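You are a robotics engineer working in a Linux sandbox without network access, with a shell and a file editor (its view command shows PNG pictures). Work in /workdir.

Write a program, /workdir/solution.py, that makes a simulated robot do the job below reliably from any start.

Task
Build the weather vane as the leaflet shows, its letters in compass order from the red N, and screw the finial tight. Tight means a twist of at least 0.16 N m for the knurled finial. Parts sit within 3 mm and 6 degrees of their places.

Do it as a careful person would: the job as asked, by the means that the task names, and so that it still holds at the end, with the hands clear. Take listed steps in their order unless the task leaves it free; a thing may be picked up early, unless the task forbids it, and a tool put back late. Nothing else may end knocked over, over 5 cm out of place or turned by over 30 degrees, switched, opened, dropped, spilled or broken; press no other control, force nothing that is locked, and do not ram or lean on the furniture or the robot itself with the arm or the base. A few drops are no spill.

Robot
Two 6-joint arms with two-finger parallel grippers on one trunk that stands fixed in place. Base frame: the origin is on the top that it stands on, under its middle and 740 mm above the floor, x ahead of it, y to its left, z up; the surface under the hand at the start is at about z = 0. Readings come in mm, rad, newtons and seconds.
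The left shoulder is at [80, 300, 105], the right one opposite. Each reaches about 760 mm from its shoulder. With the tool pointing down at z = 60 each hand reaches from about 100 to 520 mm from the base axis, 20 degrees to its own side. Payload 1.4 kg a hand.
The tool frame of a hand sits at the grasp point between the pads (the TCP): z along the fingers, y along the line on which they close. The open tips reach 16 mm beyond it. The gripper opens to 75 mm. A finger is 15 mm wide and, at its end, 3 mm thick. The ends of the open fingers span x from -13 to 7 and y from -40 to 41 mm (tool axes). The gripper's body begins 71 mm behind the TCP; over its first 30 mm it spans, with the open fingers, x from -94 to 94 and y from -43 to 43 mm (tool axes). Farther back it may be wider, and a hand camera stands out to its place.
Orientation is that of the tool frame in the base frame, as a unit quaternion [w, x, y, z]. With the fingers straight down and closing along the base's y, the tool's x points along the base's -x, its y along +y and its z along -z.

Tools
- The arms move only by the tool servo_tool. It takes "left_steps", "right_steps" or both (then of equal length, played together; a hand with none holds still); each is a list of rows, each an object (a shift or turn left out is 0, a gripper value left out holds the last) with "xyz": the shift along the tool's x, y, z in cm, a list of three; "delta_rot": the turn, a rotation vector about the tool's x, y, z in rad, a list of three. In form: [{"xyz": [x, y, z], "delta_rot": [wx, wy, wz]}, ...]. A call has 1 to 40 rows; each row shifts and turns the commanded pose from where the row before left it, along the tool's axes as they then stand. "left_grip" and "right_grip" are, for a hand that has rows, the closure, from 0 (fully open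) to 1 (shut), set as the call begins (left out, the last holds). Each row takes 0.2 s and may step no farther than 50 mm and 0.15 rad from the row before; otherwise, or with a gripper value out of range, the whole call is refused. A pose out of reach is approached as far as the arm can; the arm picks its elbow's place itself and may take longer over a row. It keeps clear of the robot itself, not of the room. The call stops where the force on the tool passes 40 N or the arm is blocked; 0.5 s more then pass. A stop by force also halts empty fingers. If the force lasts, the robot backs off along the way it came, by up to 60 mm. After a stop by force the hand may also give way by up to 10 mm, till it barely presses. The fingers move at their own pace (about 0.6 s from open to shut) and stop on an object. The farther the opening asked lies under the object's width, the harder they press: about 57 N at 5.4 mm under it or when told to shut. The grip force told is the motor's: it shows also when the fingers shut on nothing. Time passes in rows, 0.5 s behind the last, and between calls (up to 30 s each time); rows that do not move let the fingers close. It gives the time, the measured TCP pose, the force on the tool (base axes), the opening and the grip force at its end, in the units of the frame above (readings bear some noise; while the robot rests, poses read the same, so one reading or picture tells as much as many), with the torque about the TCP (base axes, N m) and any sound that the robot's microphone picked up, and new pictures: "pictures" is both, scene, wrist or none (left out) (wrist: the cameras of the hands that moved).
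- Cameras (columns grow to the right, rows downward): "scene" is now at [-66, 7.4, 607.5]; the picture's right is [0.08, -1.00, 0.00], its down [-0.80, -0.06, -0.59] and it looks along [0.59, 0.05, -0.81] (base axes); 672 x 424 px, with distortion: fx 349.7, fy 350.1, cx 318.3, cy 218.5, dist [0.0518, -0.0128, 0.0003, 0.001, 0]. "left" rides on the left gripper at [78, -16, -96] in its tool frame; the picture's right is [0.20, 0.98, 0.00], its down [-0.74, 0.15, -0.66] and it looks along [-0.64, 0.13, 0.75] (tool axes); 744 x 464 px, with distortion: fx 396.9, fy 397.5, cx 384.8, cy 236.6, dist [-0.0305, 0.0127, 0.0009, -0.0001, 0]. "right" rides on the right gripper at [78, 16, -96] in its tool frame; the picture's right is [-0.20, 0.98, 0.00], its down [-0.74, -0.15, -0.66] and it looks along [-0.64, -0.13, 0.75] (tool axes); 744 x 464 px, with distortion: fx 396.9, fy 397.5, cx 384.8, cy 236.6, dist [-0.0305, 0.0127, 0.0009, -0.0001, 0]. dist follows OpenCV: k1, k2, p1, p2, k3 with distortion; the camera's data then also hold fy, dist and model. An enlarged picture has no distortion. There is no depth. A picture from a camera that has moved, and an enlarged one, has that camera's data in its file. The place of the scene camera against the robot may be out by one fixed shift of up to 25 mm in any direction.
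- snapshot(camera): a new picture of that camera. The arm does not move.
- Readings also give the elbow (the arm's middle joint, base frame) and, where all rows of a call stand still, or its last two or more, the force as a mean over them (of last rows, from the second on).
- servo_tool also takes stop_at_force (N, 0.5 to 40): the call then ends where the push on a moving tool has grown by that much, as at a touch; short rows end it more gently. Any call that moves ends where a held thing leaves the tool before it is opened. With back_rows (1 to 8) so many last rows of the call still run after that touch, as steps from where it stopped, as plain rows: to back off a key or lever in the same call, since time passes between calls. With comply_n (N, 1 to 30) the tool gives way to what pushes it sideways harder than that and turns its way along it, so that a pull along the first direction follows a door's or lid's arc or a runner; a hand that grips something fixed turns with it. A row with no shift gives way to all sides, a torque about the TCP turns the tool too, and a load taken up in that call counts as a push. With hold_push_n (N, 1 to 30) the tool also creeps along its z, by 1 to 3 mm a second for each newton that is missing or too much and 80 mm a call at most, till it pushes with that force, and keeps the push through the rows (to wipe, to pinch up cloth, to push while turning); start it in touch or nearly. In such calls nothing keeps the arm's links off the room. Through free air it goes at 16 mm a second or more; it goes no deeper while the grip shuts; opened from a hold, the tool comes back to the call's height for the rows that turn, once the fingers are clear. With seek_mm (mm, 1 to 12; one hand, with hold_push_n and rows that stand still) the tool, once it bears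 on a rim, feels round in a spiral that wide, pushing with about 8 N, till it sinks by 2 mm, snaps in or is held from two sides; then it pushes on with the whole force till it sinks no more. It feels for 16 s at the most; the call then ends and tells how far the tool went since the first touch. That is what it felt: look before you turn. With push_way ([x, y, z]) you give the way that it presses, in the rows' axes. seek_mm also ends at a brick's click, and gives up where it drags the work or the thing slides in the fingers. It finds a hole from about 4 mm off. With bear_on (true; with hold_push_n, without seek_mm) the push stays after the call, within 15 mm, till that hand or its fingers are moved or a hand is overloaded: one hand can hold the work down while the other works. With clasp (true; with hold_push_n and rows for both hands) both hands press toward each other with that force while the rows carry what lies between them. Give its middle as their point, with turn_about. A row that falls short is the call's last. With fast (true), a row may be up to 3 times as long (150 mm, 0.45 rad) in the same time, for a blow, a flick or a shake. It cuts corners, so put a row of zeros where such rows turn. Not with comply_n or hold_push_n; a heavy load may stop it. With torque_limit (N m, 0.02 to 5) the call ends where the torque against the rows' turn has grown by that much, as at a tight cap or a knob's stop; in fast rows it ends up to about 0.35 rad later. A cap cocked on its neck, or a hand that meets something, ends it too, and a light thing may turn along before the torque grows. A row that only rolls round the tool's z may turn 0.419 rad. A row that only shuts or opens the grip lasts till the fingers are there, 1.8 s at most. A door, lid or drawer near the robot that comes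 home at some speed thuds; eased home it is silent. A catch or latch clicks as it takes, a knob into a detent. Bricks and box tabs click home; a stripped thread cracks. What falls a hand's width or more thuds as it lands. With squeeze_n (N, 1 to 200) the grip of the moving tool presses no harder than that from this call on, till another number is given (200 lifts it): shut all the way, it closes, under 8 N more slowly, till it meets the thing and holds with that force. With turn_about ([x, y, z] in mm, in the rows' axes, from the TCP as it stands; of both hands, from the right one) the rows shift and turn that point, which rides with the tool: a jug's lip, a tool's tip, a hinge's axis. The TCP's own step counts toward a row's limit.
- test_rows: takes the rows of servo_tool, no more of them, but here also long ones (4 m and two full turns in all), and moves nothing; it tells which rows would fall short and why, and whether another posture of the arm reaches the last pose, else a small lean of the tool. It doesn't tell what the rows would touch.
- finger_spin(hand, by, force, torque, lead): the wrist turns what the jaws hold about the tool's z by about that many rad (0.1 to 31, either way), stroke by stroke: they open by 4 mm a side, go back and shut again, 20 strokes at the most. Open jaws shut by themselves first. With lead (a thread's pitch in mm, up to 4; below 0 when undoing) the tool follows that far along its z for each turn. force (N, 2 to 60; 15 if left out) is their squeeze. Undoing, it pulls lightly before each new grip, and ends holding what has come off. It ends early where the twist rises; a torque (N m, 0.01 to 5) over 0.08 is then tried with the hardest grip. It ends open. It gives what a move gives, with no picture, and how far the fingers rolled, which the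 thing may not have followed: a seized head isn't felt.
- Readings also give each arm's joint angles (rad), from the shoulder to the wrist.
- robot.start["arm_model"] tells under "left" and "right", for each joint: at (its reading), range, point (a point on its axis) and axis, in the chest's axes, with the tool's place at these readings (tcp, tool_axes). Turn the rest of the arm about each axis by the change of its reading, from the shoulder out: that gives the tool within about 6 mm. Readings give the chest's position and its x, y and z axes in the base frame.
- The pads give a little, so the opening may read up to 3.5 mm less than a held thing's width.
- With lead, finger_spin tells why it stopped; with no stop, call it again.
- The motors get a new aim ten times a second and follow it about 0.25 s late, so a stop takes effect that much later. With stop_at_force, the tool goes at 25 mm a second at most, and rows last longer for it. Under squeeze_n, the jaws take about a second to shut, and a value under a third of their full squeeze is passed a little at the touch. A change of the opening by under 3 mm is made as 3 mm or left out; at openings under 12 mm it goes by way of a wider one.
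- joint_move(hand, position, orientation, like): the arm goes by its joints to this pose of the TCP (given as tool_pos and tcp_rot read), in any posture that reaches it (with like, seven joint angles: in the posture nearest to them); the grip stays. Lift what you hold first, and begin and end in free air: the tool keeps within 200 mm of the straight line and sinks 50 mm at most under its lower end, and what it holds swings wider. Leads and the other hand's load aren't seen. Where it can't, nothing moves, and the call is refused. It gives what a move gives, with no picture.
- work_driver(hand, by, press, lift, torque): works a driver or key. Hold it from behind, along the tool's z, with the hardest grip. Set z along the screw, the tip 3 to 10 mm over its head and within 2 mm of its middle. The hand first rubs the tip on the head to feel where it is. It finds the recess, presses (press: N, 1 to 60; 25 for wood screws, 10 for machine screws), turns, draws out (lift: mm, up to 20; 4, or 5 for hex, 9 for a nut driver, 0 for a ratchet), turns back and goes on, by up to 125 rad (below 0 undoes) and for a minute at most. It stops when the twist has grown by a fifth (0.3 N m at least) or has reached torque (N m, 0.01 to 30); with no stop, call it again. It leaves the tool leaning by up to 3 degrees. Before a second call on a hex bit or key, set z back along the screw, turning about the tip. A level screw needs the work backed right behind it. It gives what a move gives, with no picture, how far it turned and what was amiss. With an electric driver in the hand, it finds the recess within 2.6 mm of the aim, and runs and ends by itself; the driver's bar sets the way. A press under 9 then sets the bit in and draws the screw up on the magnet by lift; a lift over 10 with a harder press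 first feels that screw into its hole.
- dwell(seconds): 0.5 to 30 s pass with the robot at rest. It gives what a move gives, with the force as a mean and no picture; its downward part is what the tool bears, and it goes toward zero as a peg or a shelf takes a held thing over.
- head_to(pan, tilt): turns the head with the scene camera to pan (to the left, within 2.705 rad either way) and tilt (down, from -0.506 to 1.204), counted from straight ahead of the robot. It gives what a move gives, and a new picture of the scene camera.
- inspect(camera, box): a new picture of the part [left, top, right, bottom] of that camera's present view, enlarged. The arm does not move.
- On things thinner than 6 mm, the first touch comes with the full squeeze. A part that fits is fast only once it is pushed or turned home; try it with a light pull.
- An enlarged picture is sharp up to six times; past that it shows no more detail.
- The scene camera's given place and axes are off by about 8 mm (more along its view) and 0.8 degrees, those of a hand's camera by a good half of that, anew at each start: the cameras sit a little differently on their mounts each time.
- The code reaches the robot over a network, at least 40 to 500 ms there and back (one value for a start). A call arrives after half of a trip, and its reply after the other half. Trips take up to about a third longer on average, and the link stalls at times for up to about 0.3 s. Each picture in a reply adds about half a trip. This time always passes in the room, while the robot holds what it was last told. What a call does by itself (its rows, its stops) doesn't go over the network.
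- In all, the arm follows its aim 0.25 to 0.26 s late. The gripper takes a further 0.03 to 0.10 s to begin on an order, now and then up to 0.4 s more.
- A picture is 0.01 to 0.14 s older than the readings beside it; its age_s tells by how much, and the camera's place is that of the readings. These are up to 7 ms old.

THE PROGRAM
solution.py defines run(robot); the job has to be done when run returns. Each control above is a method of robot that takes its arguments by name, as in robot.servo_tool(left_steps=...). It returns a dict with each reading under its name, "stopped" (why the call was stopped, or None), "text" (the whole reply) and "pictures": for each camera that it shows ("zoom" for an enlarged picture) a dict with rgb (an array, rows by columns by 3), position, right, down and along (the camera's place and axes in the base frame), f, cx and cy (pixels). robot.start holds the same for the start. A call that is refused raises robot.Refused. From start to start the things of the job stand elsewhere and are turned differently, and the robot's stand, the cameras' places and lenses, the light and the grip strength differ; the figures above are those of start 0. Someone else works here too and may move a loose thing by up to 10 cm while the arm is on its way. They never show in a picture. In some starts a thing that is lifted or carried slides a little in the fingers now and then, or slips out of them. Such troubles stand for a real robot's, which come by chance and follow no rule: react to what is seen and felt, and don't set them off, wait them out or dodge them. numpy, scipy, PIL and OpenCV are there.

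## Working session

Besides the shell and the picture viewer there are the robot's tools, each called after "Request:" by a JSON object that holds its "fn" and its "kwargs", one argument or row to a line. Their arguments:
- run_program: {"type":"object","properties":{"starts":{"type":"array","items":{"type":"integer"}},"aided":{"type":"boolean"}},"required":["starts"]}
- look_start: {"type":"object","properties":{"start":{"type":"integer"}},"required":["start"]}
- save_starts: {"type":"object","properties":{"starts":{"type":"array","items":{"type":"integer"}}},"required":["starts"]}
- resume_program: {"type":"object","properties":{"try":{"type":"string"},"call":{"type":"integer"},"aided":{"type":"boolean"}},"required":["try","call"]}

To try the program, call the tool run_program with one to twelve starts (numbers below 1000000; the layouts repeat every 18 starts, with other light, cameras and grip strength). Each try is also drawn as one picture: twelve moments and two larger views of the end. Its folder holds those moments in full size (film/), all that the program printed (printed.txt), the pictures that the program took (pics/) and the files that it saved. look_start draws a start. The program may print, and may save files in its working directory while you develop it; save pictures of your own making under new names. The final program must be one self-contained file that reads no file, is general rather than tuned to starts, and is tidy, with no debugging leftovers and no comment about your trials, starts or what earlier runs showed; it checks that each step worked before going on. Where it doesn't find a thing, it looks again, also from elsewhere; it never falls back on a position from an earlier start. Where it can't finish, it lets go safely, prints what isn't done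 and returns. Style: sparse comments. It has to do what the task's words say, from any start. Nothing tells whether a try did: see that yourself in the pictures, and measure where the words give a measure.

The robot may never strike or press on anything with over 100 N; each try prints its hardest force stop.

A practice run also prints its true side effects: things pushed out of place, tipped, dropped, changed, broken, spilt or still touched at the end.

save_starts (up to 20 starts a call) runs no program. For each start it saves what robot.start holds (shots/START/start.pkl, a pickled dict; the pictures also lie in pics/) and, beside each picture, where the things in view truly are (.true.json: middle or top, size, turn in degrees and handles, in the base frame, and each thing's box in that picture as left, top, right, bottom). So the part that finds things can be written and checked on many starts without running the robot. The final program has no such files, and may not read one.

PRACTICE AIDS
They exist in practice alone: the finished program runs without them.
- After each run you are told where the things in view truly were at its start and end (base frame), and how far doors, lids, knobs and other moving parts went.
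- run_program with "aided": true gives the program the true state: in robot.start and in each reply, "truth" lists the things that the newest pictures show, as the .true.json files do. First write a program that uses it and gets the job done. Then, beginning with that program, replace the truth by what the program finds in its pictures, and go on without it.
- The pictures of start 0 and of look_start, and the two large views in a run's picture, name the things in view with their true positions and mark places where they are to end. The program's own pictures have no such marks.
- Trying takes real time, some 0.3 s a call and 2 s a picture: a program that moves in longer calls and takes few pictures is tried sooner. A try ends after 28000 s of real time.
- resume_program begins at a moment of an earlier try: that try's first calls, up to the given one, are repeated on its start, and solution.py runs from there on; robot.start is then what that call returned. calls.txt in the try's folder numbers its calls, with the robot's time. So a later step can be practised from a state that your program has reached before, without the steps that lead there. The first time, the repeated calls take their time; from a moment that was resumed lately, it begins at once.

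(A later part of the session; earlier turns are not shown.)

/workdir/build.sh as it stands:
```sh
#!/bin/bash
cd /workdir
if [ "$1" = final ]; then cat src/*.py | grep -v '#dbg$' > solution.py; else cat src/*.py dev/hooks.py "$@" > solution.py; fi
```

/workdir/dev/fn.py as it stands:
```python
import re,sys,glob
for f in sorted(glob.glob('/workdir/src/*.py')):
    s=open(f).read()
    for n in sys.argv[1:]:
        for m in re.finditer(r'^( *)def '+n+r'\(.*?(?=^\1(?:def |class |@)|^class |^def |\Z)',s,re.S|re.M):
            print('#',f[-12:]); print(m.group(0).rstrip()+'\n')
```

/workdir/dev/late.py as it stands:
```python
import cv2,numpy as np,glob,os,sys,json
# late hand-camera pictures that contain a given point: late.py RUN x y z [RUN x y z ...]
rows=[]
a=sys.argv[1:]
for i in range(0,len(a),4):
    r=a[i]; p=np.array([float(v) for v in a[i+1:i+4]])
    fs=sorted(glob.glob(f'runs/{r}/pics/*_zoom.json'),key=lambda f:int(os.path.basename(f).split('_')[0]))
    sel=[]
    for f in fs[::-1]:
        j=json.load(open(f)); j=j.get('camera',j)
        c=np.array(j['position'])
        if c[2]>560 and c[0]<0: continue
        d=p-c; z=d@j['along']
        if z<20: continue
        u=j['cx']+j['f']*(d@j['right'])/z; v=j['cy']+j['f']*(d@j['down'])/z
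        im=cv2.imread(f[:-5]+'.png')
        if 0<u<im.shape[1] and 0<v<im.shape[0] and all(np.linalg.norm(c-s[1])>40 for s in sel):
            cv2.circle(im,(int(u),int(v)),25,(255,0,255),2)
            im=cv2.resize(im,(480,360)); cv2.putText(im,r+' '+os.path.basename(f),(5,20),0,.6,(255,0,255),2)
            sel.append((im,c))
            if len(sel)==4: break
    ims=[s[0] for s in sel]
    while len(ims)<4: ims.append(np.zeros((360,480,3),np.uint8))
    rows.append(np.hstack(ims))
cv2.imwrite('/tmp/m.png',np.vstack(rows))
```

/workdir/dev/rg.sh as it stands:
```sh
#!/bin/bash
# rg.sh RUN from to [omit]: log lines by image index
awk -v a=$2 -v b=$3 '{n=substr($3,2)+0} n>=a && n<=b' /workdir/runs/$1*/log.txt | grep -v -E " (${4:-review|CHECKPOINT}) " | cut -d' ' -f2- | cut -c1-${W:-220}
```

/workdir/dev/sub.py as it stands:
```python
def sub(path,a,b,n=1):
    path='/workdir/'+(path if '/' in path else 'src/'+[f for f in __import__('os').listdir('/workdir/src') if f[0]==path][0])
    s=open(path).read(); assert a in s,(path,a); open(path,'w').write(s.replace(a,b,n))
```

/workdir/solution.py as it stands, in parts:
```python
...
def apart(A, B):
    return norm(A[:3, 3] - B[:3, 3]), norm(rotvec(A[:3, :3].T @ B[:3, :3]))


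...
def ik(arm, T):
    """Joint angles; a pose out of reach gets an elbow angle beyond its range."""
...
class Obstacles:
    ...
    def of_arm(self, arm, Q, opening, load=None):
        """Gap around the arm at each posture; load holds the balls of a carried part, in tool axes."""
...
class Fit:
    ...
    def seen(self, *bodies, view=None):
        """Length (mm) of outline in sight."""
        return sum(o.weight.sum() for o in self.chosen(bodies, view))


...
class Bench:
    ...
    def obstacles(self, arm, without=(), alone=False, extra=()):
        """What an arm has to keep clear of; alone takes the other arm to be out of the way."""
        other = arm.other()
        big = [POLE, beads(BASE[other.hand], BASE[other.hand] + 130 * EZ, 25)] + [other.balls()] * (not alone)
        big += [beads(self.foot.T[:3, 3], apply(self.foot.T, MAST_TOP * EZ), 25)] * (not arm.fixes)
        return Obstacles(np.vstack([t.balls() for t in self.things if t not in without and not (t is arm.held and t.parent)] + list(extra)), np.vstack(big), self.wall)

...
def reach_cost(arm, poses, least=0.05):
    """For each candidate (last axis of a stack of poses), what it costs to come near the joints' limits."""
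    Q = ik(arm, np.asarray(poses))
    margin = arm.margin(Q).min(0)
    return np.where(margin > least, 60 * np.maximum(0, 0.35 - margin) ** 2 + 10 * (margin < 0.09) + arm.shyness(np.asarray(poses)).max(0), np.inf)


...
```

```bash
cd /workdir; W=200 dev/rg.sh 051_start121 0 400 'review|CHECKPOINT|measure|move|locate|turn|plant|back|post|off' | sed -E 's/\([^)]{30,}\)//' | head -60
```

```text
c589 i0 PLAN right 43.7 [33.8 19.5 0] 3 [417.6 127.3 5.39] [26.9 30.4]
c609 i7 pick miss [-1.32 -0.66 0.28]
c615 i8 examine west letter  [22.8 10.6] [402.6 144.5 6.6] [-0.04 -1 -0.02]
c615 i9 MOVED [4.53 19.9]
c615 i9 PLAN left 37.1 [-0 -39 0] 3 [400.4 116.2 6.6] [28.4 6.54]
c628 i13 pick miss [-0.04 0.34 -1.45]
c634 i14 examine west letter  [26 6.65] [401.5 142.2 4.89] [-0.05 -1 -0.01]
c634 i15 MOVED [3.13 0.27]
c634 i15 PLAN right 46.8 [-19.5 -33.8 0] 3 [402.5 145.2 4.89] [3.25 30.5]
c648 i19 pick miss [0.52 0.53 1.28]
c654 i20 examine west letter  [17.5 17.6] [390.6 132.4 5.97] [-0.06 -1 -0.03]
c654 i21 MOVED [14.6 13]
c654 i21 PLAN left 42.8 [-0 -47 0] 3 [407 139.4 5.97] [17.8 31.4]
c671 i26 pick miss [1.01 1.59 0.34]
c674 i26 CRASH Traceback (most recent call last):
 File "solution.py", line 3234, in run
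   try: forced(w)
        ~~~~~~^^^
 File "solution.py", line 3230, in forced
   w.shove(plan); w.examine(part); note('MOVED',vec(*apart(T0,part.T))/(1,DEG))
                  ~~~~~~~~~^^^^^^
 File "solution.py", line 2293, in examine
   arm, close = self.look_out(apply(part.T, core_of(kind)[::3]), (180, 220, 270, 330), part)
                ~~~~~~~~~~~~~^^^^^^^^^^^^^^^^^^^^^^^^^^^^^^^^^^^^^^^^^^^^^^^^^^^^^^^^^^^^^^^
 File "solution.py", line 2286, in look_out
   self.travel(arm, q, OPEN)
   ~~~~~~~~~~~^^^^^^^^^^^^^^
 File "solution.py", line 2140, in travel
   return self.travel(arm, goal, opening, False)
          ~~~~~~~~~~~^^^^^^^^^^^^^^^^^^^^^^^^^^^
 File "solution.py", line 2142, in travel
   raise Trouble
the left arm finds no free way

c674 i26 END (east nort sout long four) 1055.6
```

```bash
cd /workdir && cp -r src bak/src16 && ./build.sh final && python3 -c "import solution" && cp solution.py bak/final16.py && ./build.sh && python3 -c "import solution" && rm -rf runs/03[0-7]*/m runs/03[0-7]*/pics && df -h . | tail -1
```

```text
/dev/vda        252G   25G   57G  31% /
```

Request:
{"fn": "run_program", "kwargs": {
  "starts": [99,106,119,107,94,96]
}}

```text
start 99: the program ran to its end; ended at 3130 s after 1616 calls; force stops 0; side effects: none; picture: runs/052_start99/film.png
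truly, at the start (base frame, mm): weather vane foot middle [154.0, 71.0, 126.0], turned -67.0 degrees; long sleeve middle [186.0, 230.0, 25.0], turned 58.0 degrees; four-way hub middle [327.0, 151.0, 11.0], turned -154.0 degrees; north letter middle [443.0, 287.0, 44.0], turned 82.0 degrees; east letter middle [316.0, 303.0, 44.0], turned 82.0 degrees; south letter middle [506.0, 278.0, 44.0], turned 82.0 degrees; west letter middle [379.0, 295.0, 44.0], turned 82.0 degrees; long sleeve middle [406.0, 69.0, 25.0], turned 135.0 degrees; three-way hub middle [501.0, -134.0, 11.0], turned 8.0 degrees; wind cup middle [452.0, -61.0, 9.0], turned -10.0 degrees; wind cup middle [241.0, -58.0, 9.0], turned 138.0 degrees; wind cup middle [348.0, -76.0, 9.0], turned 143.0 degrees; brass sleeve middle [402.0, -190.0, 20.0], turned 133.0 degrees; copper fish pointer middle [488.0, -409.0, 9.0], turned 42.0 degrees; knurled finial middle [504.0, 32.0, 14.0], turned -146.0 degrees; letter rack middle [409.0, 271.0, 16.0], turned 82.0 degrees
truly, at the end (base frame, mm): weather vane foot middle [154.0, 71.0, 126.0], turned -67.0 degrees; long sleeve middle [155.0, 72.0, 127.0], turned 7.0 degrees; four-way hub middle [155.0, 72.0, 91.0], turned 29.0 degrees; north letter middle [184.0, 19.0, 114.0], turned -61.0 degrees; east letter middle [102.0, 43.0, 114.0], turned -151.0 degrees; south letter middle [125.0, 125.0, 114.0], turned 119.0 degrees; west letter middle [208.0, 101.0, 114.0], turned 29.0 degrees; long sleeve middle [154.0, 71.0, 55.0], turned -137.0 degrees; three-way hub middle [158.0, 71.0, 163.0], turned -3.0 degrees; wind cup middle [119.0, 27.0, 178.0], turned -123.0 degrees; wind cup middle [133.0, 124.0, 178.0], turned 117.0 degrees; wind cup middle [210.0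, 63.0, 178.0], turned -3.0 degrees; brass sleeve middle [155.0, 72.0, 194.0], turned -177.0 degrees; copper fish pointer middle [159.0, 77.0, 227.0], turned -127.0 degrees; knurled finial middle [154.0, 71.0, 263.0], turned -33.0 degrees
The weather vane is built and its finial is tight.

start 106: the program ran to its end; ended at 2557 s after 1640 calls; force stops 0; side effects: none; picture: runs/052_start106/film.png
truly, at the start (base frame, mm): weather vane foot middle [139.0, 137.0, 126.0], turned 124.0 degrees; long sleeve middle [327.0, 286.0, 25.0], turned -11.0 degrees; four-way hub middle [209.0, 375.0, 11.0], turned -180.0 degrees; north letter middle [417.0, 479.0, 44.0], turned 98.0 degrees; east letter middle [291.0, 463.0, 44.0], turned 98.0 degrees; south letter middle [481.0, 488.0, 44.0], turned 98.0 degrees; west letter middle [354.0, 471.0, 44.0], turned 98.0 degrees; long sleeve middle [426.0, 225.0, 25.0], turned 53.0 degrees; three-way hub middle [345.0, 161.0, 11.0], turned 107.0 degrees; wind cup middle [289.0, -180.0, 9.0], turned 87.0 degrees; wind cup middle [627.0, -141.0, 11.0], turned -112.0 degrees; wind cup middle [360.0, 99.0, 9.0], turned 172.0 degrees; brass sleeve middle [329.0, 3.0, 20.0], turned 133.0 degrees; copper fish pointer middle [581.0, 170.0, 16.0], turned -42.0 degrees; knurled finial middle [508.0, 42.0, 14.0], turned -123.0 degrees; wind cup rack middle [474.0, -118.0, 22.0], turned -73.0 degrees
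truly, at the end (base frame, mm): weather vane foot middle [139.0, 136.0, 126.0], turned 124.0 degrees; long sleeve middle [139.0, 136.0, 127.0], turned 12.0 degrees; four-way hub middle [139.0, 136.0, 91.0], turned 84.0 degrees; north letter middle [79.0, 143.0, 114.0], turned 174.0 degrees; east letter middle [146.0, 196.0, 114.0], turned 84.0 degrees; south letter middle [199.0, 129.0, 114.0], turned -6.0 degrees; west letter middle [132.0, 76.0, 114.0], turned -96.0 degrees; three-way hub middle [138.0, 140.0, 163.0], turned 105.0 degrees; wind cup middle [130.0, 192.0, 178.0], turned 105.0 degrees; wind cup middle [193.0, 116.0, 178.0], turned -15.0 degrees; wind cup middle [95.0, 100.0, 178.0], turned -135.0 degrees; brass sleeve middle [140.0, 136.0, 194.0], turned 98.0 degrees; copper fish pointer middle [140.0, 130.0, 227.0], turned 94.0 degrees; knurled finial middle [139.0, 136.0, 263.0], turned -26.0 degrees; amber gift box middle [180.0, -850.0, 11.0], turned -10.0 degrees
The weather vane is built and its finial is tight.

start 119: the program ran to its end; ended at 2736 s after 1474 calls; force stops 0; side effects: none; picture: runs/052_start119/film.png
truly, at the start (base frame, mm): weather vane foot middle [354.0, 37.0, 126.0], turned -95.0 degrees; long sleeve middle [115.0, -74.0, 25.0], turned -60.0 degrees; four-way hub middle [393.0, 170.0, 11.0], turned -56.0 degrees; north letter middle [390.0, 318.0, 44.0], turned 83.0 degrees; east letter middle [263.0, 333.0, 44.0], turned 83.0 degrees; south letter middle [454.0, 310.0, 44.0], turned 83.0 degrees; west letter middle [327.0, 325.0, 44.0], turned 83.0 degrees; long sleeve middle [367.0, 432.0, 25.0], turned -153.0 degrees; three-way hub middle [249.0, 180.0, 11.0], turned 12.0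 degrees; wind cup middle [392.0, -327.0, 9.0], turned 158.0 degrees; wind cup middle [468.0, -86.0, 9.0], turned -151.0 degrees; wind cup middle [579.0, -168.0, 9.0], turned 83.0 degrees; brass sleeve middle [460.0, -32.0, 20.0], turned 51.0 degrees; copper fish pointer middle [309.0, -103.0, 16.0], turned -19.0 degrees; knurled finial middle [535.0, -18.0, 14.0], turned -72.0 degrees; letter rack middle [356.0, 302.0, 16.0], turned 83.0 degrees
truly, at the end (base frame, mm): weather vane foot middle [354.0, 37.0, 126.0], turned -95.0 degrees; long sleeve middle [354.0, 37.0, 127.0], turned 57.0 degrees; four-way hub middle [354.0, 37.0, 91.0], turned 141.0 degrees; north letter middle [316.0, -10.0, 114.0], turned -129.0 degrees; east letter middle [307.0, 75.0, 114.0], turned 141.0 degrees; south letter middle [393.0, 84.0, 114.0], turned 51.0 degrees; west letter middle [401.0, -1.0, 114.0], turned -39.0 degrees; long sleeve middle [354.0, 37.0, 55.0], turned 163.0 degrees; three-way hub middle [354.0, 34.0, 163.0], turned -89.0 degrees; wind cup middle [350.0, -19.0, 178.0], turned -89.0 degrees; wind cup middle [307.0, 70.0, 178.0], turned 151.0 degrees; wind cup middle [406.0, 62.0, 178.0], turned 31.0 degrees; brass sleeve middle [354.0, 38.0, 194.0], turned 36.0 degrees; copper fish pointer middle [348.0, 41.0, 227.0], turned -31.0 degrees; knurled finial middle [354.0, 37.0, 263.0], turned -104.0 degrees
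The weather vane is built and its finial is tight.

start 107: the program ran to its end; ended at 1996 s after 1378 calls; force stops 0; side effects: none; picture: runs/052_start107/film.png
truly, at the start (base frame, mm): weather vane foot middle [242.0, -8.0, 126.0], turned -97.0 degrees; long sleeve middle [474.0, 109.0, 25.0], turned 74.0 degrees; four-way hub middle [501.0, 26.0, 11.0], turned 83.0 degrees; north letter middle [436.0, 312.0, 44.0], turned 95.0 degrees; east letter middle [308.0, 302.0, 44.0], turned 95.0 degrees; south letter middle [500.0, 317.0, 44.0], turned 95.0 degrees; west letter middle [372.0, 307.0, 44.0], turned 95.0 degrees; long sleeve middle [214.0, 313.0, 25.0], turned -30.0 degrees; three-way hub middle [598.0, -325.0, 11.0], turned 150.0 degrees; wind cup middle [500.0, -174.0, 9.0], turned 111.0 degrees; wind cup middle [256.0, -232.0, 12.0], turned 71.0 degrees; wind cup middle [449.0, -385.0, 9.0], turned -166.0 degrees; brass sleeve middle [230.0, -143.0, 20.0], turned 8.0 degrees; copper fish pointer middle [610.0, -250.0, 14.0], turned 116.0 degrees; knurled finial middle [398.0, 2.0, 14.0], turned 147.0 degrees; letter rack middle [406.0, 290.0, 16.0], turned 95.0 degrees
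truly, at the end (base frame, mm): weather vane foot middle [242.0, -8.0, 126.0], turned -97.0 degrees; long sleeve middle [242.0, -8.0, 55.0], turned 70.0 degrees; four-way hub middle [242.0, -8.0, 91.0], turned 156.0 degrees; north letter middle [186.0, 16.0, 114.0], turned 156.0 degrees; east letter middle [266.0, 47.0, 114.0], turned 66.0 degrees; south letter middle [297.0, -32.0, 114.0], turned -24.0 degrees; west letter middle [217.0, -63.0, 114.0], turned -114.0 degrees; long sleeve middle [242.0, -8.0, 127.0], turned -47.0 degrees; three-way hub middle [243.0, -11.0, 163.0], turned -80.0 degrees; wind cup middle [289.0, 24.0, 178.0], turned 40.0 degrees; wind cup middle [191.0, 17.0, 178.0], turned 160.0 degrees; wind cup middle [246.0, -64.0, 178.0], turned -80.0 degrees; brass sleeve middle [242.0, -8.0, 194.0], turned 18.0 degrees; copper fish pointer middle [249.0, -7.0, 227.0], turned -171.0 degrees; knurled finial middle [242.0, -8.0, 263.0], turned 141.0 degrees
The weather vane is built and its finial is tight.

start 94: the program ran to its end; ended at 2528 s after 1625 calls; force stops 0; side effects: none; picture: runs/052_start94/film.png
truly, at the start (base frame, mm): weather vane foot middle [516.0, -132.0, 126.0], turned 170.0 degrees; long sleeve middle [315.0, -174.0, 25.0], turned -97.0 degrees; four-way hub middle [379.0, -200.0, 11.0], turned 179.0 degrees; north letter middle [358.0, 162.0, 44.0], turned 109.0 degrees; east letter middle [237.0, 120.0, 44.0], turned 109.0 degrees; south letter middle [418.0, 183.0, 44.0], turned 109.0 degrees; west letter middle [297.0, 141.0, 44.0], turned 109.0 degrees; long sleeve middle [415.0, -17.0, 25.0], turned 124.0 degrees; three-way hub middle [327.0, -46.0, 11.0], turned 56.0 degrees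; wind cup middle [207.0, -56.0, 9.0], turned -157.0 degrees; wind cup middle [572.0, -320.0, 9.0], turned -119.0 degrees; brass sleeve middle [253.0, -213.0, 20.0], turned 79.0 degrees; copper fish pointer middle [453.0, -452.0, 16.0], turned 0.0 degrees; knurled finial middle [172.0, -302.0, 14.0], turned 7.0 degrees; wind cup rack middle [413.0, -373.0, 22.0], turned -89.0 degrees; letter rack middle [334.0, 133.0, 16.0], turned 109.0 degrees
truly, at the end (base frame, mm): weather vane foot middle [516.0, -132.0, 126.0], turned 170.0 degrees; long sleeve middle [516.0, -133.0, 127.0], turned -75.0 degrees; four-way hub middle [516.0, -133.0, 91.0], turned -4.0 degrees; north letter middle [520.0, -72.0, 114.0], turned 86.0 degrees; south letter middle [512.0, -193.0, 114.0], turned -94.0 degrees; west letter middle [455.0, -128.0, 114.0], turned 176.0 degrees; long sleeve middle [516.0, -133.0, 55.0], turned -180.0 degrees; three-way hub middle [513.0, -130.0, 163.0], turned 150.0 degrees; wind cup middle [568.0, -108.0, 178.0], turned 30.0 degrees; wind cup middle [470.0, -99.0, 178.0], turned 150.0 degrees; wind cup middle [511.0, -189.0, 178.0], turned -90.0 degrees; brass sleeve middle [516.0, -133.0, 194.0], turned 123.0 degrees; copper fish pointer middle [509.0, -133.0, 227.0], turned 4.0 degrees; knurled finial middle [516.0, -132.0, 263.0], turned -133.0 degrees
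The weather vane is built and its finial is tight.

start 96: the program ran to its end; ended at 2227 s after 1396 calls; force stops 0; side effects: none; picture: runs/052_start96/film.png
truly, at the start (base frame, mm): weather vane foot middle [235.0, -16.0, 126.0], turned 109.0 degrees; long sleeve middle [545.0, -100.0, 25.0], turned -105.0 degrees; four-way hub middle [370.0, 26.0, 11.0], turned 82.0 degrees; north letter middle [326.0, 203.0, 44.0], turned 91.0 degrees; east letter middle [198.0, 202.0, 44.0], turned 91.0 degrees; south letter middle [390.0, 204.0, 44.0], turned 91.0 degrees; west letter middle [262.0, 202.0, 44.0], turned 91.0 degrees; long sleeve middle [451.0, -122.0, 25.0], turned 122.0 degrees; three-way hub middle [388.0, -74.0, 11.0], turned -96.0 degrees; wind cup middle [350.0, -207.0, 9.0], turned 123.0 degrees; wind cup middle [176.0, -300.0, 9.0], turned -65.0 degrees; wind cup middle [459.0, -423.0, 21.0], turned -134.0 degrees; brass sleeve middle [414.0, -170.0, 20.0], turned 43.0 degrees; copper fish pointer middle [569.0, -373.0, 16.0], turned -91.0 degrees; knurled finial middle [271.0, -296.0, 14.0], turned 115.0 degrees; wind cup rack middle [426.0, -409.0, 22.0], turned -96.0 degrees
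truly, at the end (base frame, mm): weather vane foot middle [235.0, -16.0, 126.0], turned 109.0 degrees; long sleeve middle [235.0, -16.0, 55.0], turned -122.0 degrees; four-way hub middle [235.0, -16.0, 91.0], turned -34.0 degrees; north letter middle [201.0, -66.0, 114.0], turned -124.0 degrees; east letter middle [185.0, 18.0, 114.0], turned 146.0 degrees; south letter middle [269.0, 34.0, 114.0], turned 56.0 degrees; west letter middle [285.0, -50.0, 114.0], turned -34.0 degrees; long sleeve middle [235.0, -16.0, 127.0], turned 101.0 degrees; three-way hub middle [238.0, -18.0, 163.0], turned -33.0 degrees; wind cup middle [279.0, -51.0, 178.0], turned -33.0 degrees; wind cup middle [181.0, -36.0, 178.0], turned -153.0 degrees; wind cup middle [243.0, 41.0, 178.0], turned 87.0 degrees; brass sleeve middle [235.0, -15.0, 194.0], turned 74.0 degrees; copper fish pointer middle [232.0, -21.0, 227.0], turned 65.0 degrees; knurled finial middle [235.0, -16.0, 263.0], turned -69.0 degrees
The weather vane is built and its finial is tight.
```

```bash
cd /workdir && for r in runs/052*; do echo == $r; grep -E " (TROUBLE|STOP|END|RESYNC) |SHOVE|refused" $r/log.txt | grep -v "torque grew" | cut -c1-150; grep -c "held thing left" $r/calls.txt; done; python3 dev/late.py 052_start106 139 136 55 052_start94 600 -138 125
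```

```text
== runs/052_start106
1468s c1007 i370 PLAN wind cup right SHOVE 129.9 [-0 -47 0] [640.1 -141.7 5.16]
1496s c1027 i377 PLAN wind cup right SHOVE 125.1 [-40.7 -23.5 0] [644.4 -162 5.18]
1656s c1102 i403 TROUBLE the left arm finds no free way
1688s c1117 i404 TROUBLE the left arm finds no free way
2549s c1640 i532 END None 2549
0
== runs/052_start107
1599s c1038 i437 TROUBLE the fish pointer is not where it was
2300s c1378 i523 END None 1989.2
0
== runs/052_start119
305s c143 i38 TROUBLE the long sleeve binds on its way down
2590s c1474 i476 END None 2722.5
0
== runs/052_start94
361s c179 i62 STOP stopped in row 6 (right hand): the held thing left the tool; the commanded pose is now the measured one [0.17 0.41 0.76 1.25 -0.49 
362s c180 i62 TROUBLE the right arm did not get where it was sent: stopped in row 6 (right hand): the held thing left the tool; the commanded pose is 
431s c230 i83 STOP stopped in row 6 (right hand): the held thing left the tool; the commanded pose is now the measured one [0.06 -0.06 2.09 -0.54 -0.8
432s c231 i83 TROUBLE the right arm did not get where it was sent: stopped in row 6 (right hand): the held thing left the tool; the commanded pose is 
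667s c405 i199 TROUBLE the west letter is not where it was
2800s c1625 i763 END None 2520.6
0
== runs/052_start96
2009s c1228 i505 TROUBLE the finial stays 6.1 mm above its seat
2338s c1396 i527 END None 2218.7
0
== runs/052_start99
702s c437 i150 TROUBLE the left arm finds no free way
756s c463 i155 TROUBLE the left arm finds no free way
1082s c634 i246 TROUBLE the west letter is not where it was
1147s c662 i251 TROUBLE the west letter lies otherwise than was thought
1178s c679 i252 PLAN west letter right SHOVE 71.7 [-47 0 0] [425 159.9 1.58]
2274s c1280 i503 RESYNC right [1.38 9.88 10.5 -70.1 11.6 -7.07] [1.14 -0.48 2.73 -0.99 -0.83 -1.35]
2308s c1309 i519 TROUBLE the fish pointer is not seen on the vane
2915s c1616 i571 END None 3117.7
0
```

View /tmp/m.png

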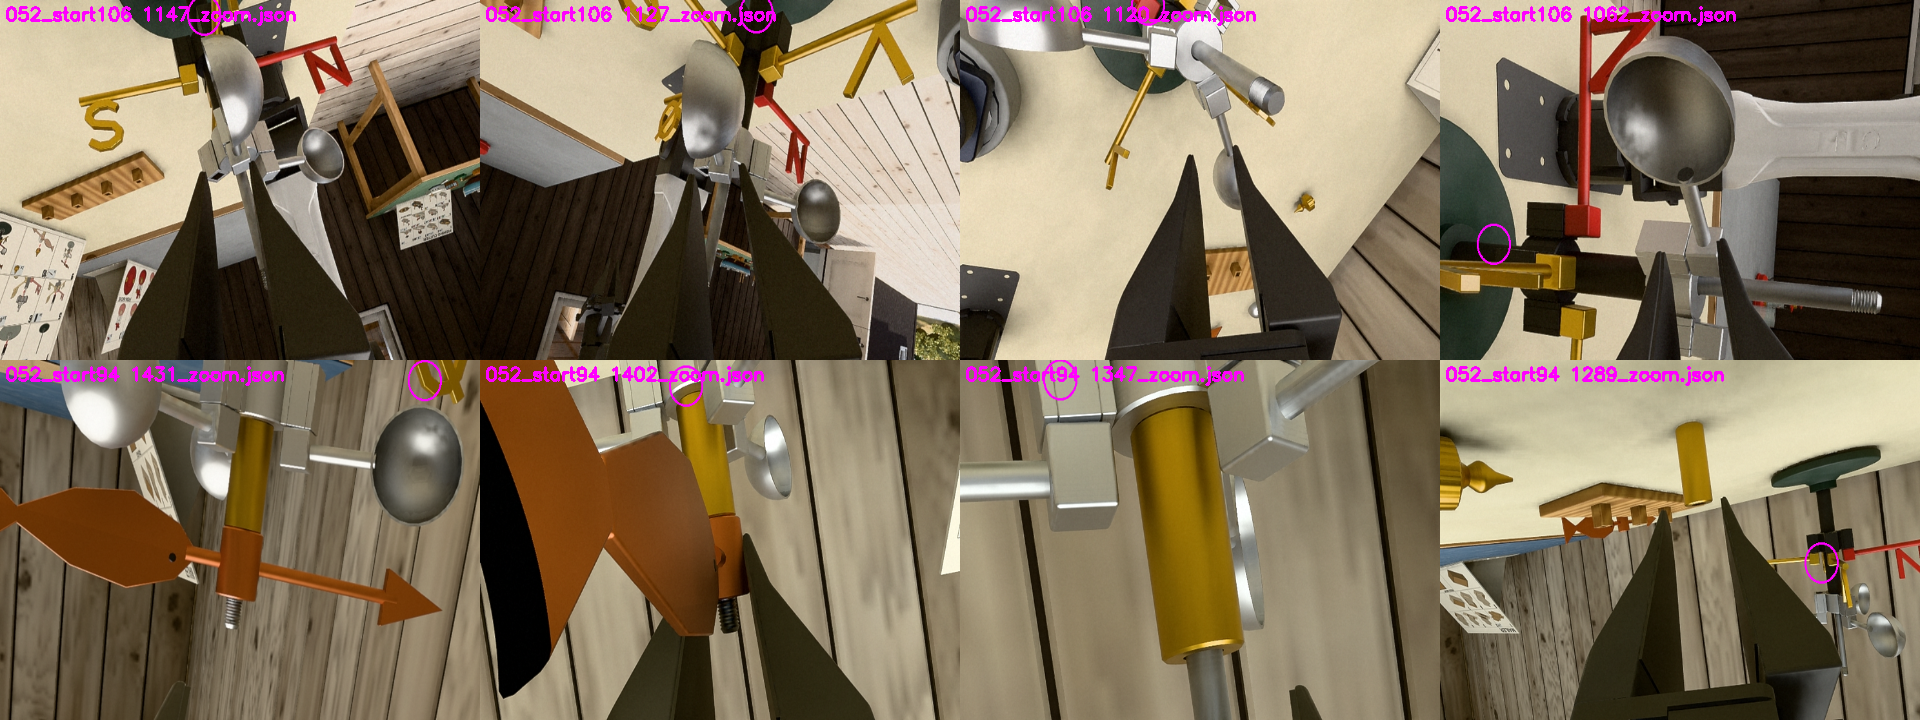

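```bash
cd /workdir && W=210 dev/rg.sh 052_start96 488 530 'review|CHECKPOINT|measure|move|locate|turn|plant|back|post' | sed -E 's/\([^)]{60,}\)//' | head -70; python3 dev/fn.py screw stroke gauge_finial finish | grep -v '#dbg'
```

```text
c1146 i494 pick miss [0.09 -0.28 -0.03]
c1152 i496 finial 7.46 [236.9 -15.5 0]
c1157 i499 finial 7.32 [236.8 -15.4 0]
c1162 i500 finial 7.07 [236.8 -15.4 0]
c1167 i502 finial 9.67 [237 -15.7 0]
c1168 i502 gripped 27.2 (-0.01 0.04 -0.05) (1.4 2.8 0.6)
c1169 i502 stroke 15 (0.09 0.01 0.08) (-5.5 0.3 -4.1) [7.85 9.59 -21.2 13.2 18.4 16.1] None
c1172 i502 gripped 26.7 (-0.12 0.06 -0.06) (0.9 2.9 -0.7)
c1173 i502 stroke 15 (-0.01 0 0.1) (-4 1.2 -5.6) [7.16 11.5 -21.5 12.1 18.1 15.3] None
c1176 i502 gripped 27.2 (-0.04 0.05 -0.07) (0.9 3.1 -0.2)
c1177 i502 stroke 15 (-0.05 -0.01 0.12) (-5.9 1.5 -5.7) [6.66 14.1 -25.5 17.7 18.9 19.1] None
c1180 i502 gripped 27.4 (-0.09 0.04 -0.1) (1.1 4.2 0.1)
c1181 i502 stroke 15 (-0.01 0.01 0.12) (-5.1 1.7 -5.6) [5.37 14.8 -24.8 15.2 16.2 15.6] None
c1187 i503 finial 9.08 [237 -15.5 0]
c1188 i503 gripped 27.6 (-0.1 0.03 -0.09) (0.6 3.9 -0.2)
c1189 i503 stroke 15 (0.07 -0.08 0.12) (-5.8 0.7 -5.1) [4.73 9.25 -17.9 6.03 15.9 9.22] None
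c1192 i503 gripped 27.4 (-0.01 0.04 -0.04) (1.2 3.2 -0.3)
c1193 i503 stroke 15 (0.06 0.02 0.12) (-4.1 -0.6 -6.6) [2.77 13.6 -27.6 15.4 9.92 12.3] None
c1196 i503 gripped 27.2 (-0.04 0 -0.01) (1.5 3 0.1)
c1197 i503 stroke 15 (0.03 0.01 0.13) (-5.4 -1 -6.1) [-0.14 15.9 -33.4 18 6.96 10.4] None
c1200 i503 gripped 26.9 (-0.12 0.02 -0.11) (0.7 3 -0.8)
c1201 i503 stroke 15 (0.01 -0.11 0.08) (-5.6 -0.2 -6.7) [1.1 10.5 -27.6 12.8 5.63 3.89] None
c1207 i504 finial 7.73 [236.9 -15.5 0]
c1208 i504 gripped 27.3 (-0.1 -0.05 -0.07) (1 4.2 0.6)
c1209 i504 stroke 15 (0.05 0.03 0.11) (-4.2 0.4 -5.4) [0.64 11 -26.9 12.1 5.39 6.33] None
c1212 i504 gripped 27.4 (-0.08 -0.05 -0.01) (0.2 3.4 -0.6)
c1213 i504 stroke 15 (0.02 0 0.11) (-6 0.1 -6.3) [-0.1 15 -36.2 17 7.91 4.99] None
c1216 i504 gripped 27.4 (-0.03 0.01 -0.12) (1.5 5 0.5)
c1217 i504 stroke 15 (0.06 0.05 0.09) (-5 -1.2 -6.1) [-0.06 15.5 -35.9 21 3.01 5.47] None
c1220 i504 gripped 27.7 (-0.07 0 0.02) (0.5 1.9 -0.2)
c1221 i504 stroke 15 (0.01 -0.02 0.11) (-5.2 -0.4 -6.1) [0.28 12.6 -35.2 16.7 6.12 3.45] None
c1227 i505 finial 6.13 [236.9 -15.6 0]
c1228 i505 TROUBLE the finial stays 6.1 mm above its seat
c1247 i506 STROKES right 9.17 90 114
c1263 i514 pick miss [0.29 -0.23 -0.36]
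c1269 i515 finial 3.62 [237 -15.4 0]
c1274 i516 finial 3.57 [236.9 -15.4 0]
c1279 i517 finial 3.53 [237 -15.4 0]
c1284 i518 finial 3.17 [236.9 -15.4 0]
c1285 i518 gripped 27.6 (0.06 -0.08 0.02) (-3.6 -0.5 -0.3)
c1286 i518 stroke 15 (-0.03 0.03 0.06) (2.3 -4.9 -4.8) [6.06 11.1 -21 20.2 7.9 17.4] None
c1289 i518 gripped 27.4 (0.14 -0.14 -0.04) (-4.5 -1.5 0.2)
c1290 i518 stroke 15 (-0.08 0.04 0.11) (2 -4.4 -0.6) [7.96 14.7 -20.3 22.1 13.9 22.7] None
c1293 i518 gripped 27.3 (0 -0.04 -0.06) (-3.8 0.6 0)
c1294 i518 stroke 15 (-0.02 0.06 0.09) (1.9 -4.1 0) [7.27 11.6 -13.9 15 12.5 21.4] None
c1297 i518 gripped 27.2 (0.01 -0.1 -0.05) (-2.7 -0.8 0.3)
c1298 i518 stroke 15 (-0.06 -0.03 0.07) (1.2 -3.8 -0.9) [6.71 17.5 -17.7 20.2 13.2 23.2] None
c1304 i519 finial 2.01 [236.9 -15.4 0]
c1305 i519 gripped 27 (0 -0.08 -0.1) (-3.9 -0.6 -0.1)
c1306 i519 stroke 15 (-0.01 0.02 0.1) (1.7 -4 -0.3) [5.96 16.8 -16.4 18.9 12.8 22.2] None
c1309 i519 gripped 26.7 (-0.03 -0.08 -0.13) (-3.2 1 0.1)
c1310 i519 stroke 15 (-0.12 0 0.1) (1.6 -4.2 0.4) [7.2 21.4 -19.8 25 16.5 31.3] None
c1313 i519 gripped 26.7 (-0.05 -0.07 -0.01) (-2.3 0.4 1.2)
c1314 i519 stroke 15 (0.04 -0.03 0.07) (0.9 -3.8 0.6) [6.79 18.9 -16.9 22.9 15.2 30.2] None
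c1317 i519 gripped 26.9 (0.01 -0.04 -0.03) (-3.8 -0.3 0.4)
c1318 i519 stroke 15 (-0.12 0.01 0.11) (1 -3.5 -0.8) [4.21 23.3 -21.7 25.9 13 29.5] None
c1324 i520 finial 0.76 [236.8 -15.4 0]
c1325 i520 gripped 26.7 (0 -0.13 -0.08) (-4 -0.1 0)
c1326 i520 stroke 36 (-0.17 0.13 0.11) (2.2 -2.8 0.3) [5.83 19.2 -16.6 19.5 18.8 34.1] None
c1332 i521 finial 0.49 [236.8 -15.4 0]
c1333 i521 gripped 26.7 (0.02 -0.13 -0.08) (-4.4 -0.8 0)
c1334 i521 stroke 36 (-0.19 0.14 0.08) (0.9 -4.6 -0.6) [3.73 19.3 -17.5 19.1 13.2 26.2] None
c1340 i522 finial 0.21 [236.9 -15.4 0]
c1341 i522 gripped 26.7 (0.04 -0.1 -0.01) (-2.9 0.1 -0.3)
c1342 i522 STOP stopped in row 26 (right hand): the torque grew by the amount asked; the commanded pose is now the measured one [1.34 -0.04 1.45 1.25 0.81 0.95] [1.16 -0.31 1.74 0.84 0.34 0.27] (-0.07 -0.01 -0.
c1349 i523 finial -0.13 [236.9 -15.4 0]
c1350 i523 gripped 26.7 (-0.04 -0.1 -0.09) (-3.9 0.6 0.1)
c1351 i523 STOP stopped in row 7 (right hand): the torque grew by the amount asked; the commanded pose is now the measured one [0.97 -0.35 1.8 0.78 -0.12 -0.11] [0.79 -0.23 1.68 0.94 -0.58 -0.58] (0.02 0.12 0.0
c1358 i524 finial -0.06 [236.8 -15.4 0]
c1359 i524 gripped 26.7 (-0.02 -0.13 -0.06) (-3.1 0.4 0.9)
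# c/b_solid.py
def stroke(a, b, width, thick):
    a, b = vec(*a), vec(*b)
    t = unit(b - a)
    n = vec(-t[1], t[0]) * width / 2
    return plate([a - n, a + n, b + n, b - n], thick)


# weights on the logarithms of red, green and blue that make a colour stand out
DARK, COOL, WARM = (-0.4, -0.4, -0.4), (-5.0, 0.0, 5.0), (3.0, 0.0, -3.0)
TONES = {'dark': DARK, 'steel': COOL, 'green': COOL, 'paper': COOL, 'brass': WARM, 'copper': WARM, 'red': WARM, 'wood': WARM}

# rc/k_work.py
    def screw(self, finial):
        """Turns the finial down stroke by stroke, till firm strokes at its seat stop on the twist or take it no farther."""
        plan = plan_strokes(self.bench, finial, [FISH, CUP])
        if plan.cost == np.inf:
            plan = plan_strokes(self.bench, finial, [CUP])
        if plan.cost == np.inf:
            raise Trouble('no hand can turn the finial')
        arm, turn, sink = plan.arm, plan.turn, PITCH * plan.turn / (2 * PI)
        finial.T = pose(finial.T[2, 3] * EZ, rz(plan.start))
        plan.site, arm.width = Site(self.bench.foot, pose(SEATS[-1] * EZ, rz(plan.start)), 6.0, 'screw'), plan.width

        def arc(end, down=0.0):
            start = -heading((inv(finial.world()) @ arm.frame.T @ inv(plan.grasp))[:3, 0] @ rz(-turn / 2)) + turn / 2
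            t = np.linspace(0, 1, int(abs(end - start) / 0.05) + 2)
            return ik(arm, finial.world() @ pose(-down * t[:, None] * EZ, rz(-start - (end - start) * t)) @ plan.grasp)

        arms = self.post_watcher(plan)
        self.approach(plan)
        for k in (1, 2, 3):
            arm.follow(arc(turn * k / 3), 90, learn=0.5)
            height = self.gauge_finial(finial, arms)
        low, idle, checks, stop = height, 0, 0, ''
        while idle < 12 and checks < len(TWISTS):
            arm.follow(arc(0), 210)
            height = self.gauge_finial(finial, arms)
            low, idle = (height, 0) if height < low - 0.25 else (low, idle)
            if height < 1.2 or height < 2.2 and (idle > 3 or 'torque' in stop):
                stop = self.stroke(arm, arc, min(turn, 0.6) if checks else turn, 0.5, FIRM_GRIP, TWISTS[checks])
                checks, idle = checks + ('torque' in stop or not stop and idle > (1 if height < 0.5 else 4)), idle + 1
                continue
            for _ in range(int(np.clip((height - 0.7) / sink, 1, 4))):
                idle += 1
                stop = self.stroke(arm, arc, turn, sink + (1.5 if idle > 5 and height > 6 else 0.5), LIGHT_GRIP, TWISTS[0])
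                if stop:
                    break
                finial.T = shifted(finial.T, -sink * EZ)
        arm.follow(arc(0), 210)
        height = self.gauge_finial(finial, arms)
        self.back_off(arm)
        if checks < len(TWISTS) or height > 1.0:
            raise Trouble(f'the finial stays {height:.1f} mm above its seat')

# rc/k_work.py
    def stroke(self, arm, arc, turn, down, squeeze, twist):
        """Grips the finial, swings it round and lets go; tells what, if anything, stopped the swing."""
        if apart(arm.frame.T, fk(arm, arc(0)[-1]))[1] > 0.2:
            arm.follow(arc(0), 210)
        arm.grip(0, squeeze)
        if abs(arm.opening - arm.width + 1) > 2:
            arm.grip(arm.width + 2 * PLAY)
            raise Trouble('the fingers missed the finial')
        try:
            arm.follow(arc(turn, down), 160 if squeeze == LIGHT_GRIP else 100, torque_limit=twist)
        except Stopped as stop:
            return str(stop)
        arm.grip(arm.width + 2 * PLAY)
        return ''

# rc/k_work.py
    def gauge_finial(self, finial, arms):
        """Measures how far the finial stands above its seat."""
        bench = self.bench
        bench.plant(bench.foot)
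        bodies = [finial, bench.on(bench.foot)[-3], bench.foot]
        views = self.views_of(arms, apply(finial.world(), np.vstack([ring(18, z, 4) for z in (-65, 42)])), 10)
        loose = {bench.foot: PLANTED, finial: (0.2, 0.2, 2, 0.5, 0.5, 0.1)}
        wide = {**loose, **{arm.frame: NEW_POSE for arm in arms}}
        fit = self.best_fit(arms, views, bodies, [(finial.T, 5.0, loose), (finial.T, 10.0, wide), (finial.T, 24.0, wide)], 0.55)
        if fit.support(finial) < 0.42 or finial.T[2, 3] < SEATS[-1] - 1.5:
            fit.undo()
            finial.checked = False
            raise Trouble('the finial is not seen on the mast')
        for arm, view in zip(arms, views[1:]):
            if fit.support(finial, view=view) > 0.42 and (arm is arms[0] or arm.plausible()):
                arm.learn()
            arm.update()
        finial.T = pose(finial.T[2, 3] * EZ, rz(heading(finial.T[:3, 0])))
        return finial.T[2, 3] - SEATS[-1]

# c/l_build.py
    def finish(self):
        """Screws the finial tight and looks the vane over; gives True if something is left to do."""
        bench = self.bench
        if not self.tight:
            self.screw(bench.on(bench.foot)[-1])
            self.tight = True
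        for arm in self.arms.values():
            self.park(arm)
        for hub in bench.on(bench.foot):
            for rider in bench.on(hub):
                rider.checked = False
        bench.review()
        return bool(self.due()[1])
```

```bash
cd /workdir && W=160 dev/rg.sh 052_start99 140 162 'review|CHECKPOINT|measure|move|locate|turn|plant|off' | sed -E 's/\([^)]{60,}\)//' | head -24; echo; W=160 dev/rg.sh 052_start106 398 408 'review|CHECKPOINT|measure|move|locate|turn|plant|off' | sed -E 's/\([^)]{60,}\)//' | head -24;  echo; W=200 dev/rg.sh 052_start99 500 522 'review|CHECKPOINT|move|locate|plant' | tail -12
```

```text
c424 i147 pick miss [-0.59 0.58 -1.02]
c426 i147 width 4.8 [-1.53 -0.35 1.94]
c429 i149 drawn 3 -4.78 0.91 [-1.49 2.05 -1.06]
c435 i150 DELIVER peg 1.94 0 0
c435 i150 post right 9 1.69
c437 i150 TROUBLE the left arm finds no free way
c456 i151 DELIVER peg 5.92 0 0
c456 i151 post right 14 1.6
c463 i155 TROUBLE the left arm finds no free way
c480 i156 DELIVER lay 1.55 0 0
c487 i158 back (4.98 -14.8 4.14 3.95 3.32 -31.6 -37.9)
c493 i160 examine three-way hub  [1.38 119.9] [578.6 -105.1 -0.86] [-0.01 0.01 1]
c493 i161 PLAN south letter left peg 7.04 6 0 60

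c1093 i401 pick miss [-0.71 -0.27 0.29]
c1095 i401 back (-5.44 -5.01 -8.08 -11.2 -4.8 -7.86 -9.83)
c1099 i403 swept -30 [0.8 -1.09 -25.9] 0.77
c1099 i403 PLAN wind cup right peg 23 41.6 0 -30
c1102 i403 TROUBLE the left arm finds no free way
c1117 i404 PLAN wind cup right peg 25.2 41.6 0 -30
c1117 i404 TROUBLE the left arm finds no free way
c1132 i405 PLAN wind cup right peg 25.9 41.6 0 -30

c1306 i518 back (6 5.6 5.2 4.8 4.4 4 3.6)
c1309 i518 turn fish pointer 37.7 82.9 2.27
c1309 i518 measure ((fish p (0.27/552 0.31/259)) (foot (0.77/246 0.00/33))) ([0.21 0.68 -0.47 0.79] [-0.19 0.22 0.64 3.42] [-0.28 -0.08 0 0])
c1309 i519 seated fish pointer 0.28 [0.05 -0.29 0.64] [-2.05 2.4 39.2]
c1309 i519 TROUBLE the fish pointer is not seen on the vane
c1309 i519 back (-44.7 5.26 3.61 -45.7 1.91 4 3.6)
c1326 i519 turn four-way hub -1.24 504.2 -128.7
c1326 i519 turn three-way hub 120.2 422.1 -40.5
c1326 i519 turn fish pointer -12.7 203.3 -1.34
c1328 i520 PLAN finial right lay 18.2 28 0 0
c1334 i521 measure ((finial (0.87/163 0.82/150))) ([0 -1.22 -1.59 0.9] [1.8 -0.11 -1.52 1.43])
c1337 i522 measure ((finial (0.85/94 0.86/151))) ([0.3 -0.78 -0.24 0.93] [-0.58 -0.12 -0.09 0.63])
```

```bash
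cd /workdir && ./build.sh final && python3 -c "import solution" && cmp solution.py bak/final16.py && echo same; wc -l solution.py; grep -nE "#dbg|note\(|show\(|dump\(|checkpoint|open\(|pickle|truth|imwrite|imread|os\.|trial|start [0-9]|earlier run" solution.py; grep -n "^import\|^from" solution.py; grep -c "#" solution.py; grep -n "#" solution.py | cut -c1-150; python3 -m pyflakes solution.py 2>&1 | head; awk 'length>170' solution.py | wc -l; head -16 solution.py
```

```text
same
3087 solution.py
993:        """True minus read joint angles: a bias, and what it left over at the nearest postures where the truth was seen."""
2:import itertools
3:import math
4:from collections import Counter
6:import numpy as np
7:import cv2
8:from scipy import ndimage
9:from scipy.spatial import ConvexHull, cKDTree
10:from scipy.spatial.transform import Rotation as Rot
16
17:# ---------------------------------------------------------------- geometry (poses are 4x4, singly or in stacks)
123:# ---------------------------------------------------------------- arm kinematics
178:# ---------------------------------------------------------------- solids
230:# weights on the logarithms of red, green and blue that make a colour stand out
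297:# ---------------------------------------------------------------- the parts (mm; origin on the bore or peg, at the seat)
429:# clockwise as seen from above
453:# how each kind comes to rest on the table, how it may lean on other things, and the turn after which it looks the same
467:# ---------------------------------------------------------------- the robot's own shape, and clearance
662:# ---------------------------------------------------------------- fitting solids to pictures
929:# ---------------------------------------------------------------- driving the robot
1217:# ---------------------------------------------------------------- finding things
1566:# ---------------------------------------------------------------- what is known about the table
1761:# ---------------------------------------------------------------- choosing grasps
2079:# ---------------------------------------------------------------- moving about and looking
2350:# ---------------------------------------------------------------- taking and fitting one part
2822:# ---------------------------------------------------------------- the job
python3.13: No module named pyflakes
1
"""Builds the weather vane: sleeves, hubs, letters, cups and fish go onto the mast, then the finial is screwed tight."""
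import itertools
import math
from collections import Counter

import numpy as np
import cv2
from scipy import ndimage
from scipy.spatial import ConvexHull, cKDTree
from scipy.spatial.transform import Rotation as Rot

EX, EY, EZ = np.eye(3)
PI, DEG = math.pi, math.pi / 180
SIDE = {'left': 1.0, 'right': -1.0}
```

```bash
cd /workdir && python3 - <<'E'
exec(open('/workdir/dev/sub.py').read())
sub('f', 'at the nearest postures where the truth was seen.', 'at the nearest postures where the hand was located.')
E
./build.sh final && python3 - <<'E'
import ast,builtins,symtable,re,solution
src=open('solution.py').read()
def walk(t):
    for s in t.get_symbols():
        if s.is_global() and s.is_referenced() and not hasattr(solution,s.get_name()) and not hasattr(builtins,s.get_name()): print('undefined',t.get_name(),s.get_name())
    for c in t.get_children(): walk(c)
walk(symtable.symtable(src,'s','exec'))
for n in ast.walk(ast.parse(src)):
    if isinstance(n,ast.FunctionDef) and not n.name.startswith('__') and len(re.findall(r'\b'+n.name+r'\b',src))<2: print('unused',n.name)
for k in vars(solution):
    if k.isupper() and len(re.findall(r'\b'+k+r'\b',src))<2: print('unused const',k)
print('checked')
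E
awk 'length>170' solution.py; tail -62 solution.py; cp solution.py bak/final17.py; cp -r src bak/src17
```

```text
undefined top hand
undefined top s
undefined top y
undefined top a
undefined top x
undefined top z
undefined top base
undefined top r
undefined top length
unused run
checked
        if apart(planned, part.T)[1] > 0.15 and self.bench.obstacles(arm).of_arm(arm, ik(arm, T[None]), arm.opening)[0] < 0 or reach_cost(arm, [T[None]], 0.01)[0] == np.inf:
        if self.bench.obstacles(arm).of_arm(arm, arm.q[None], arm.opening, arm.load())[0] < 12:
            if arm.held:
                over_mast = arm.held.kind in STACK and norm((arm.held.world() - self.bench.foot.T)[:2, 3]) < 30
                arm.follow(arm.line(shifted(arm.frame.T, max(25, (MAST_TOP + 15 - arm.held.world()[2, 3]) * over_mast) * EZ)), 50)
            else:
                self.back_off(arm)

    def recover(self):
        """Gets the hands clear and looks at everything anew."""
        for step in (self.get_clear, self.park):
            for arm in self.arms.values():
                step(arm)
        self.bench.review()

    def build(self):
        """Works till the vane is complete or nothing gets better; gives what is left undone."""
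        troubles, most, failed = 0, 0, None
        for self.round in range(self.round, 150):
            learnt = {arm: arm.fixes for arm in self.arms.values()}
            try:
                if self.bench.sight is None:
                    self.begin()
                elif failed:
                    self.recover()
                failed = None
                if not self.advance():
                    return None
            except Exception as trouble:
                failed, troubles = str(trouble), troubles + 1
                arm, q = self.rig.aim
                arm.mishaps.append(fk(arm, q))
                for arm in self.arms.values():
                    arm.fumbles += 1
                    if learnt[arm]:
                        arm.calibrate(learnt[arm])
            count = len(self.bench.fitted())
            most, troubles = max(most, count), troubles * (count <= most)
            if troubles > PATIENCE:
                break
        return failed or 'the moves ran out'

    def give_up(self):
        """Lays down what is held and parks the arms."""
        for arm in self.arms.values():
            for step in (self.get_clear, lambda arm: arm.held and self.deliver(arm, self.bench.foot, []), self.park):
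                try:
                    step(arm)
                except Exception as trouble:
                    print(f'The {arm.hand} hand is not clear: {trouble}')


def run(robot):
    rig = Rig(robot)
    builder = Builder(rig, Bench(rig))
    why = builder.build()
    if why:
        builder.give_up()
        undone = Counter(PARTS) - Counter(t.kind for t in builder.bench.fitted())
        print(f'Stopped: {why}.')
        print('Not fitted:', ', '.join(kind.name for kind in undone.elements()) or 'nothing', '- the finial is', 'tight.' if builder.tight else 'not tight.')
    else:
        print('The weather vane is built and its finial is tight.')
```

```bash
cd /workdir && grep -n "apart(planned, part.T)" -B6 -A3 src/k_work.py | cut -c1-200 && python3 - <<'E'
exec(open('/workdir/dev/sub.py').read())
sub('k', '''        if apart(planned, part.T)[1] > 0.15 and self.bench.obstacles(arm).of_arm(arm, ik(arm, T[None]), arm.opening)[0] < 0 or reach_cost(arm, [T[None]], 0.01)[0] == np.inf:
''', '''        cramped = apart(planned, part.T)[1] > 0.15 and self.bench.obstacles(arm).of_arm(arm, ik(arm, T[None]), arm.opening)[0] < 0
        if cramped or reach_cost(arm, [T[None]], 0.01)[0] == np.inf:
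''')
E
./build.sh final && python3 -c "import solution" && diff solution.py bak/final17.py; cp solution.py bak/final17.py; rm -rf bak/src17; cp -r src bak/src17; md5sum solution.py
```

```text
355-        try:
356-            self.find_in_hand([arm])
357-        except Trouble:
358-            if arm.shut_past(arm.width):
359-                raise
360-        T = site.goal(0.3) @ inv(part.T)
361:        if apart(planned, part.T)[1] > 0.15 and self.bench.obstacles(arm).of_arm(arm, ik(arm, T[None]), arm.opening)[0] < 0 or reach_cost(arm, [T[None]], 0.01)[0] == np.inf:
362-            T = site.goal(0.3) @ inv(planned)
363-            T = shifted(T, (0.3 - apply(T @ part.T, part.solid.points)[:, 2].min()).clip(0) * EZ)
364-        arm.come(T, -25 * EZ)
2699,2700c2699
<         cramped = apart(planned, part.T)[1] > 0.15 and self.bench.obstacles(arm).of_arm(arm, ik(arm, T[None]), arm.opening)[0] < 0
<         if cramped or reach_cost(arm, [T[None]], 0.01)[0] == np.inf:
---
>         if apart(planned, part.T)[1] > 0.15 and self.bench.obstacles(arm).of_arm(arm, ik(arm, T[None]), arm.opening)[0] < 0 or reach_cost(arm, [T[None]], 0.01)[0] == np.inf:
e1665476ba925f7f47e5a7aca4f67ad7  solution.py
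```

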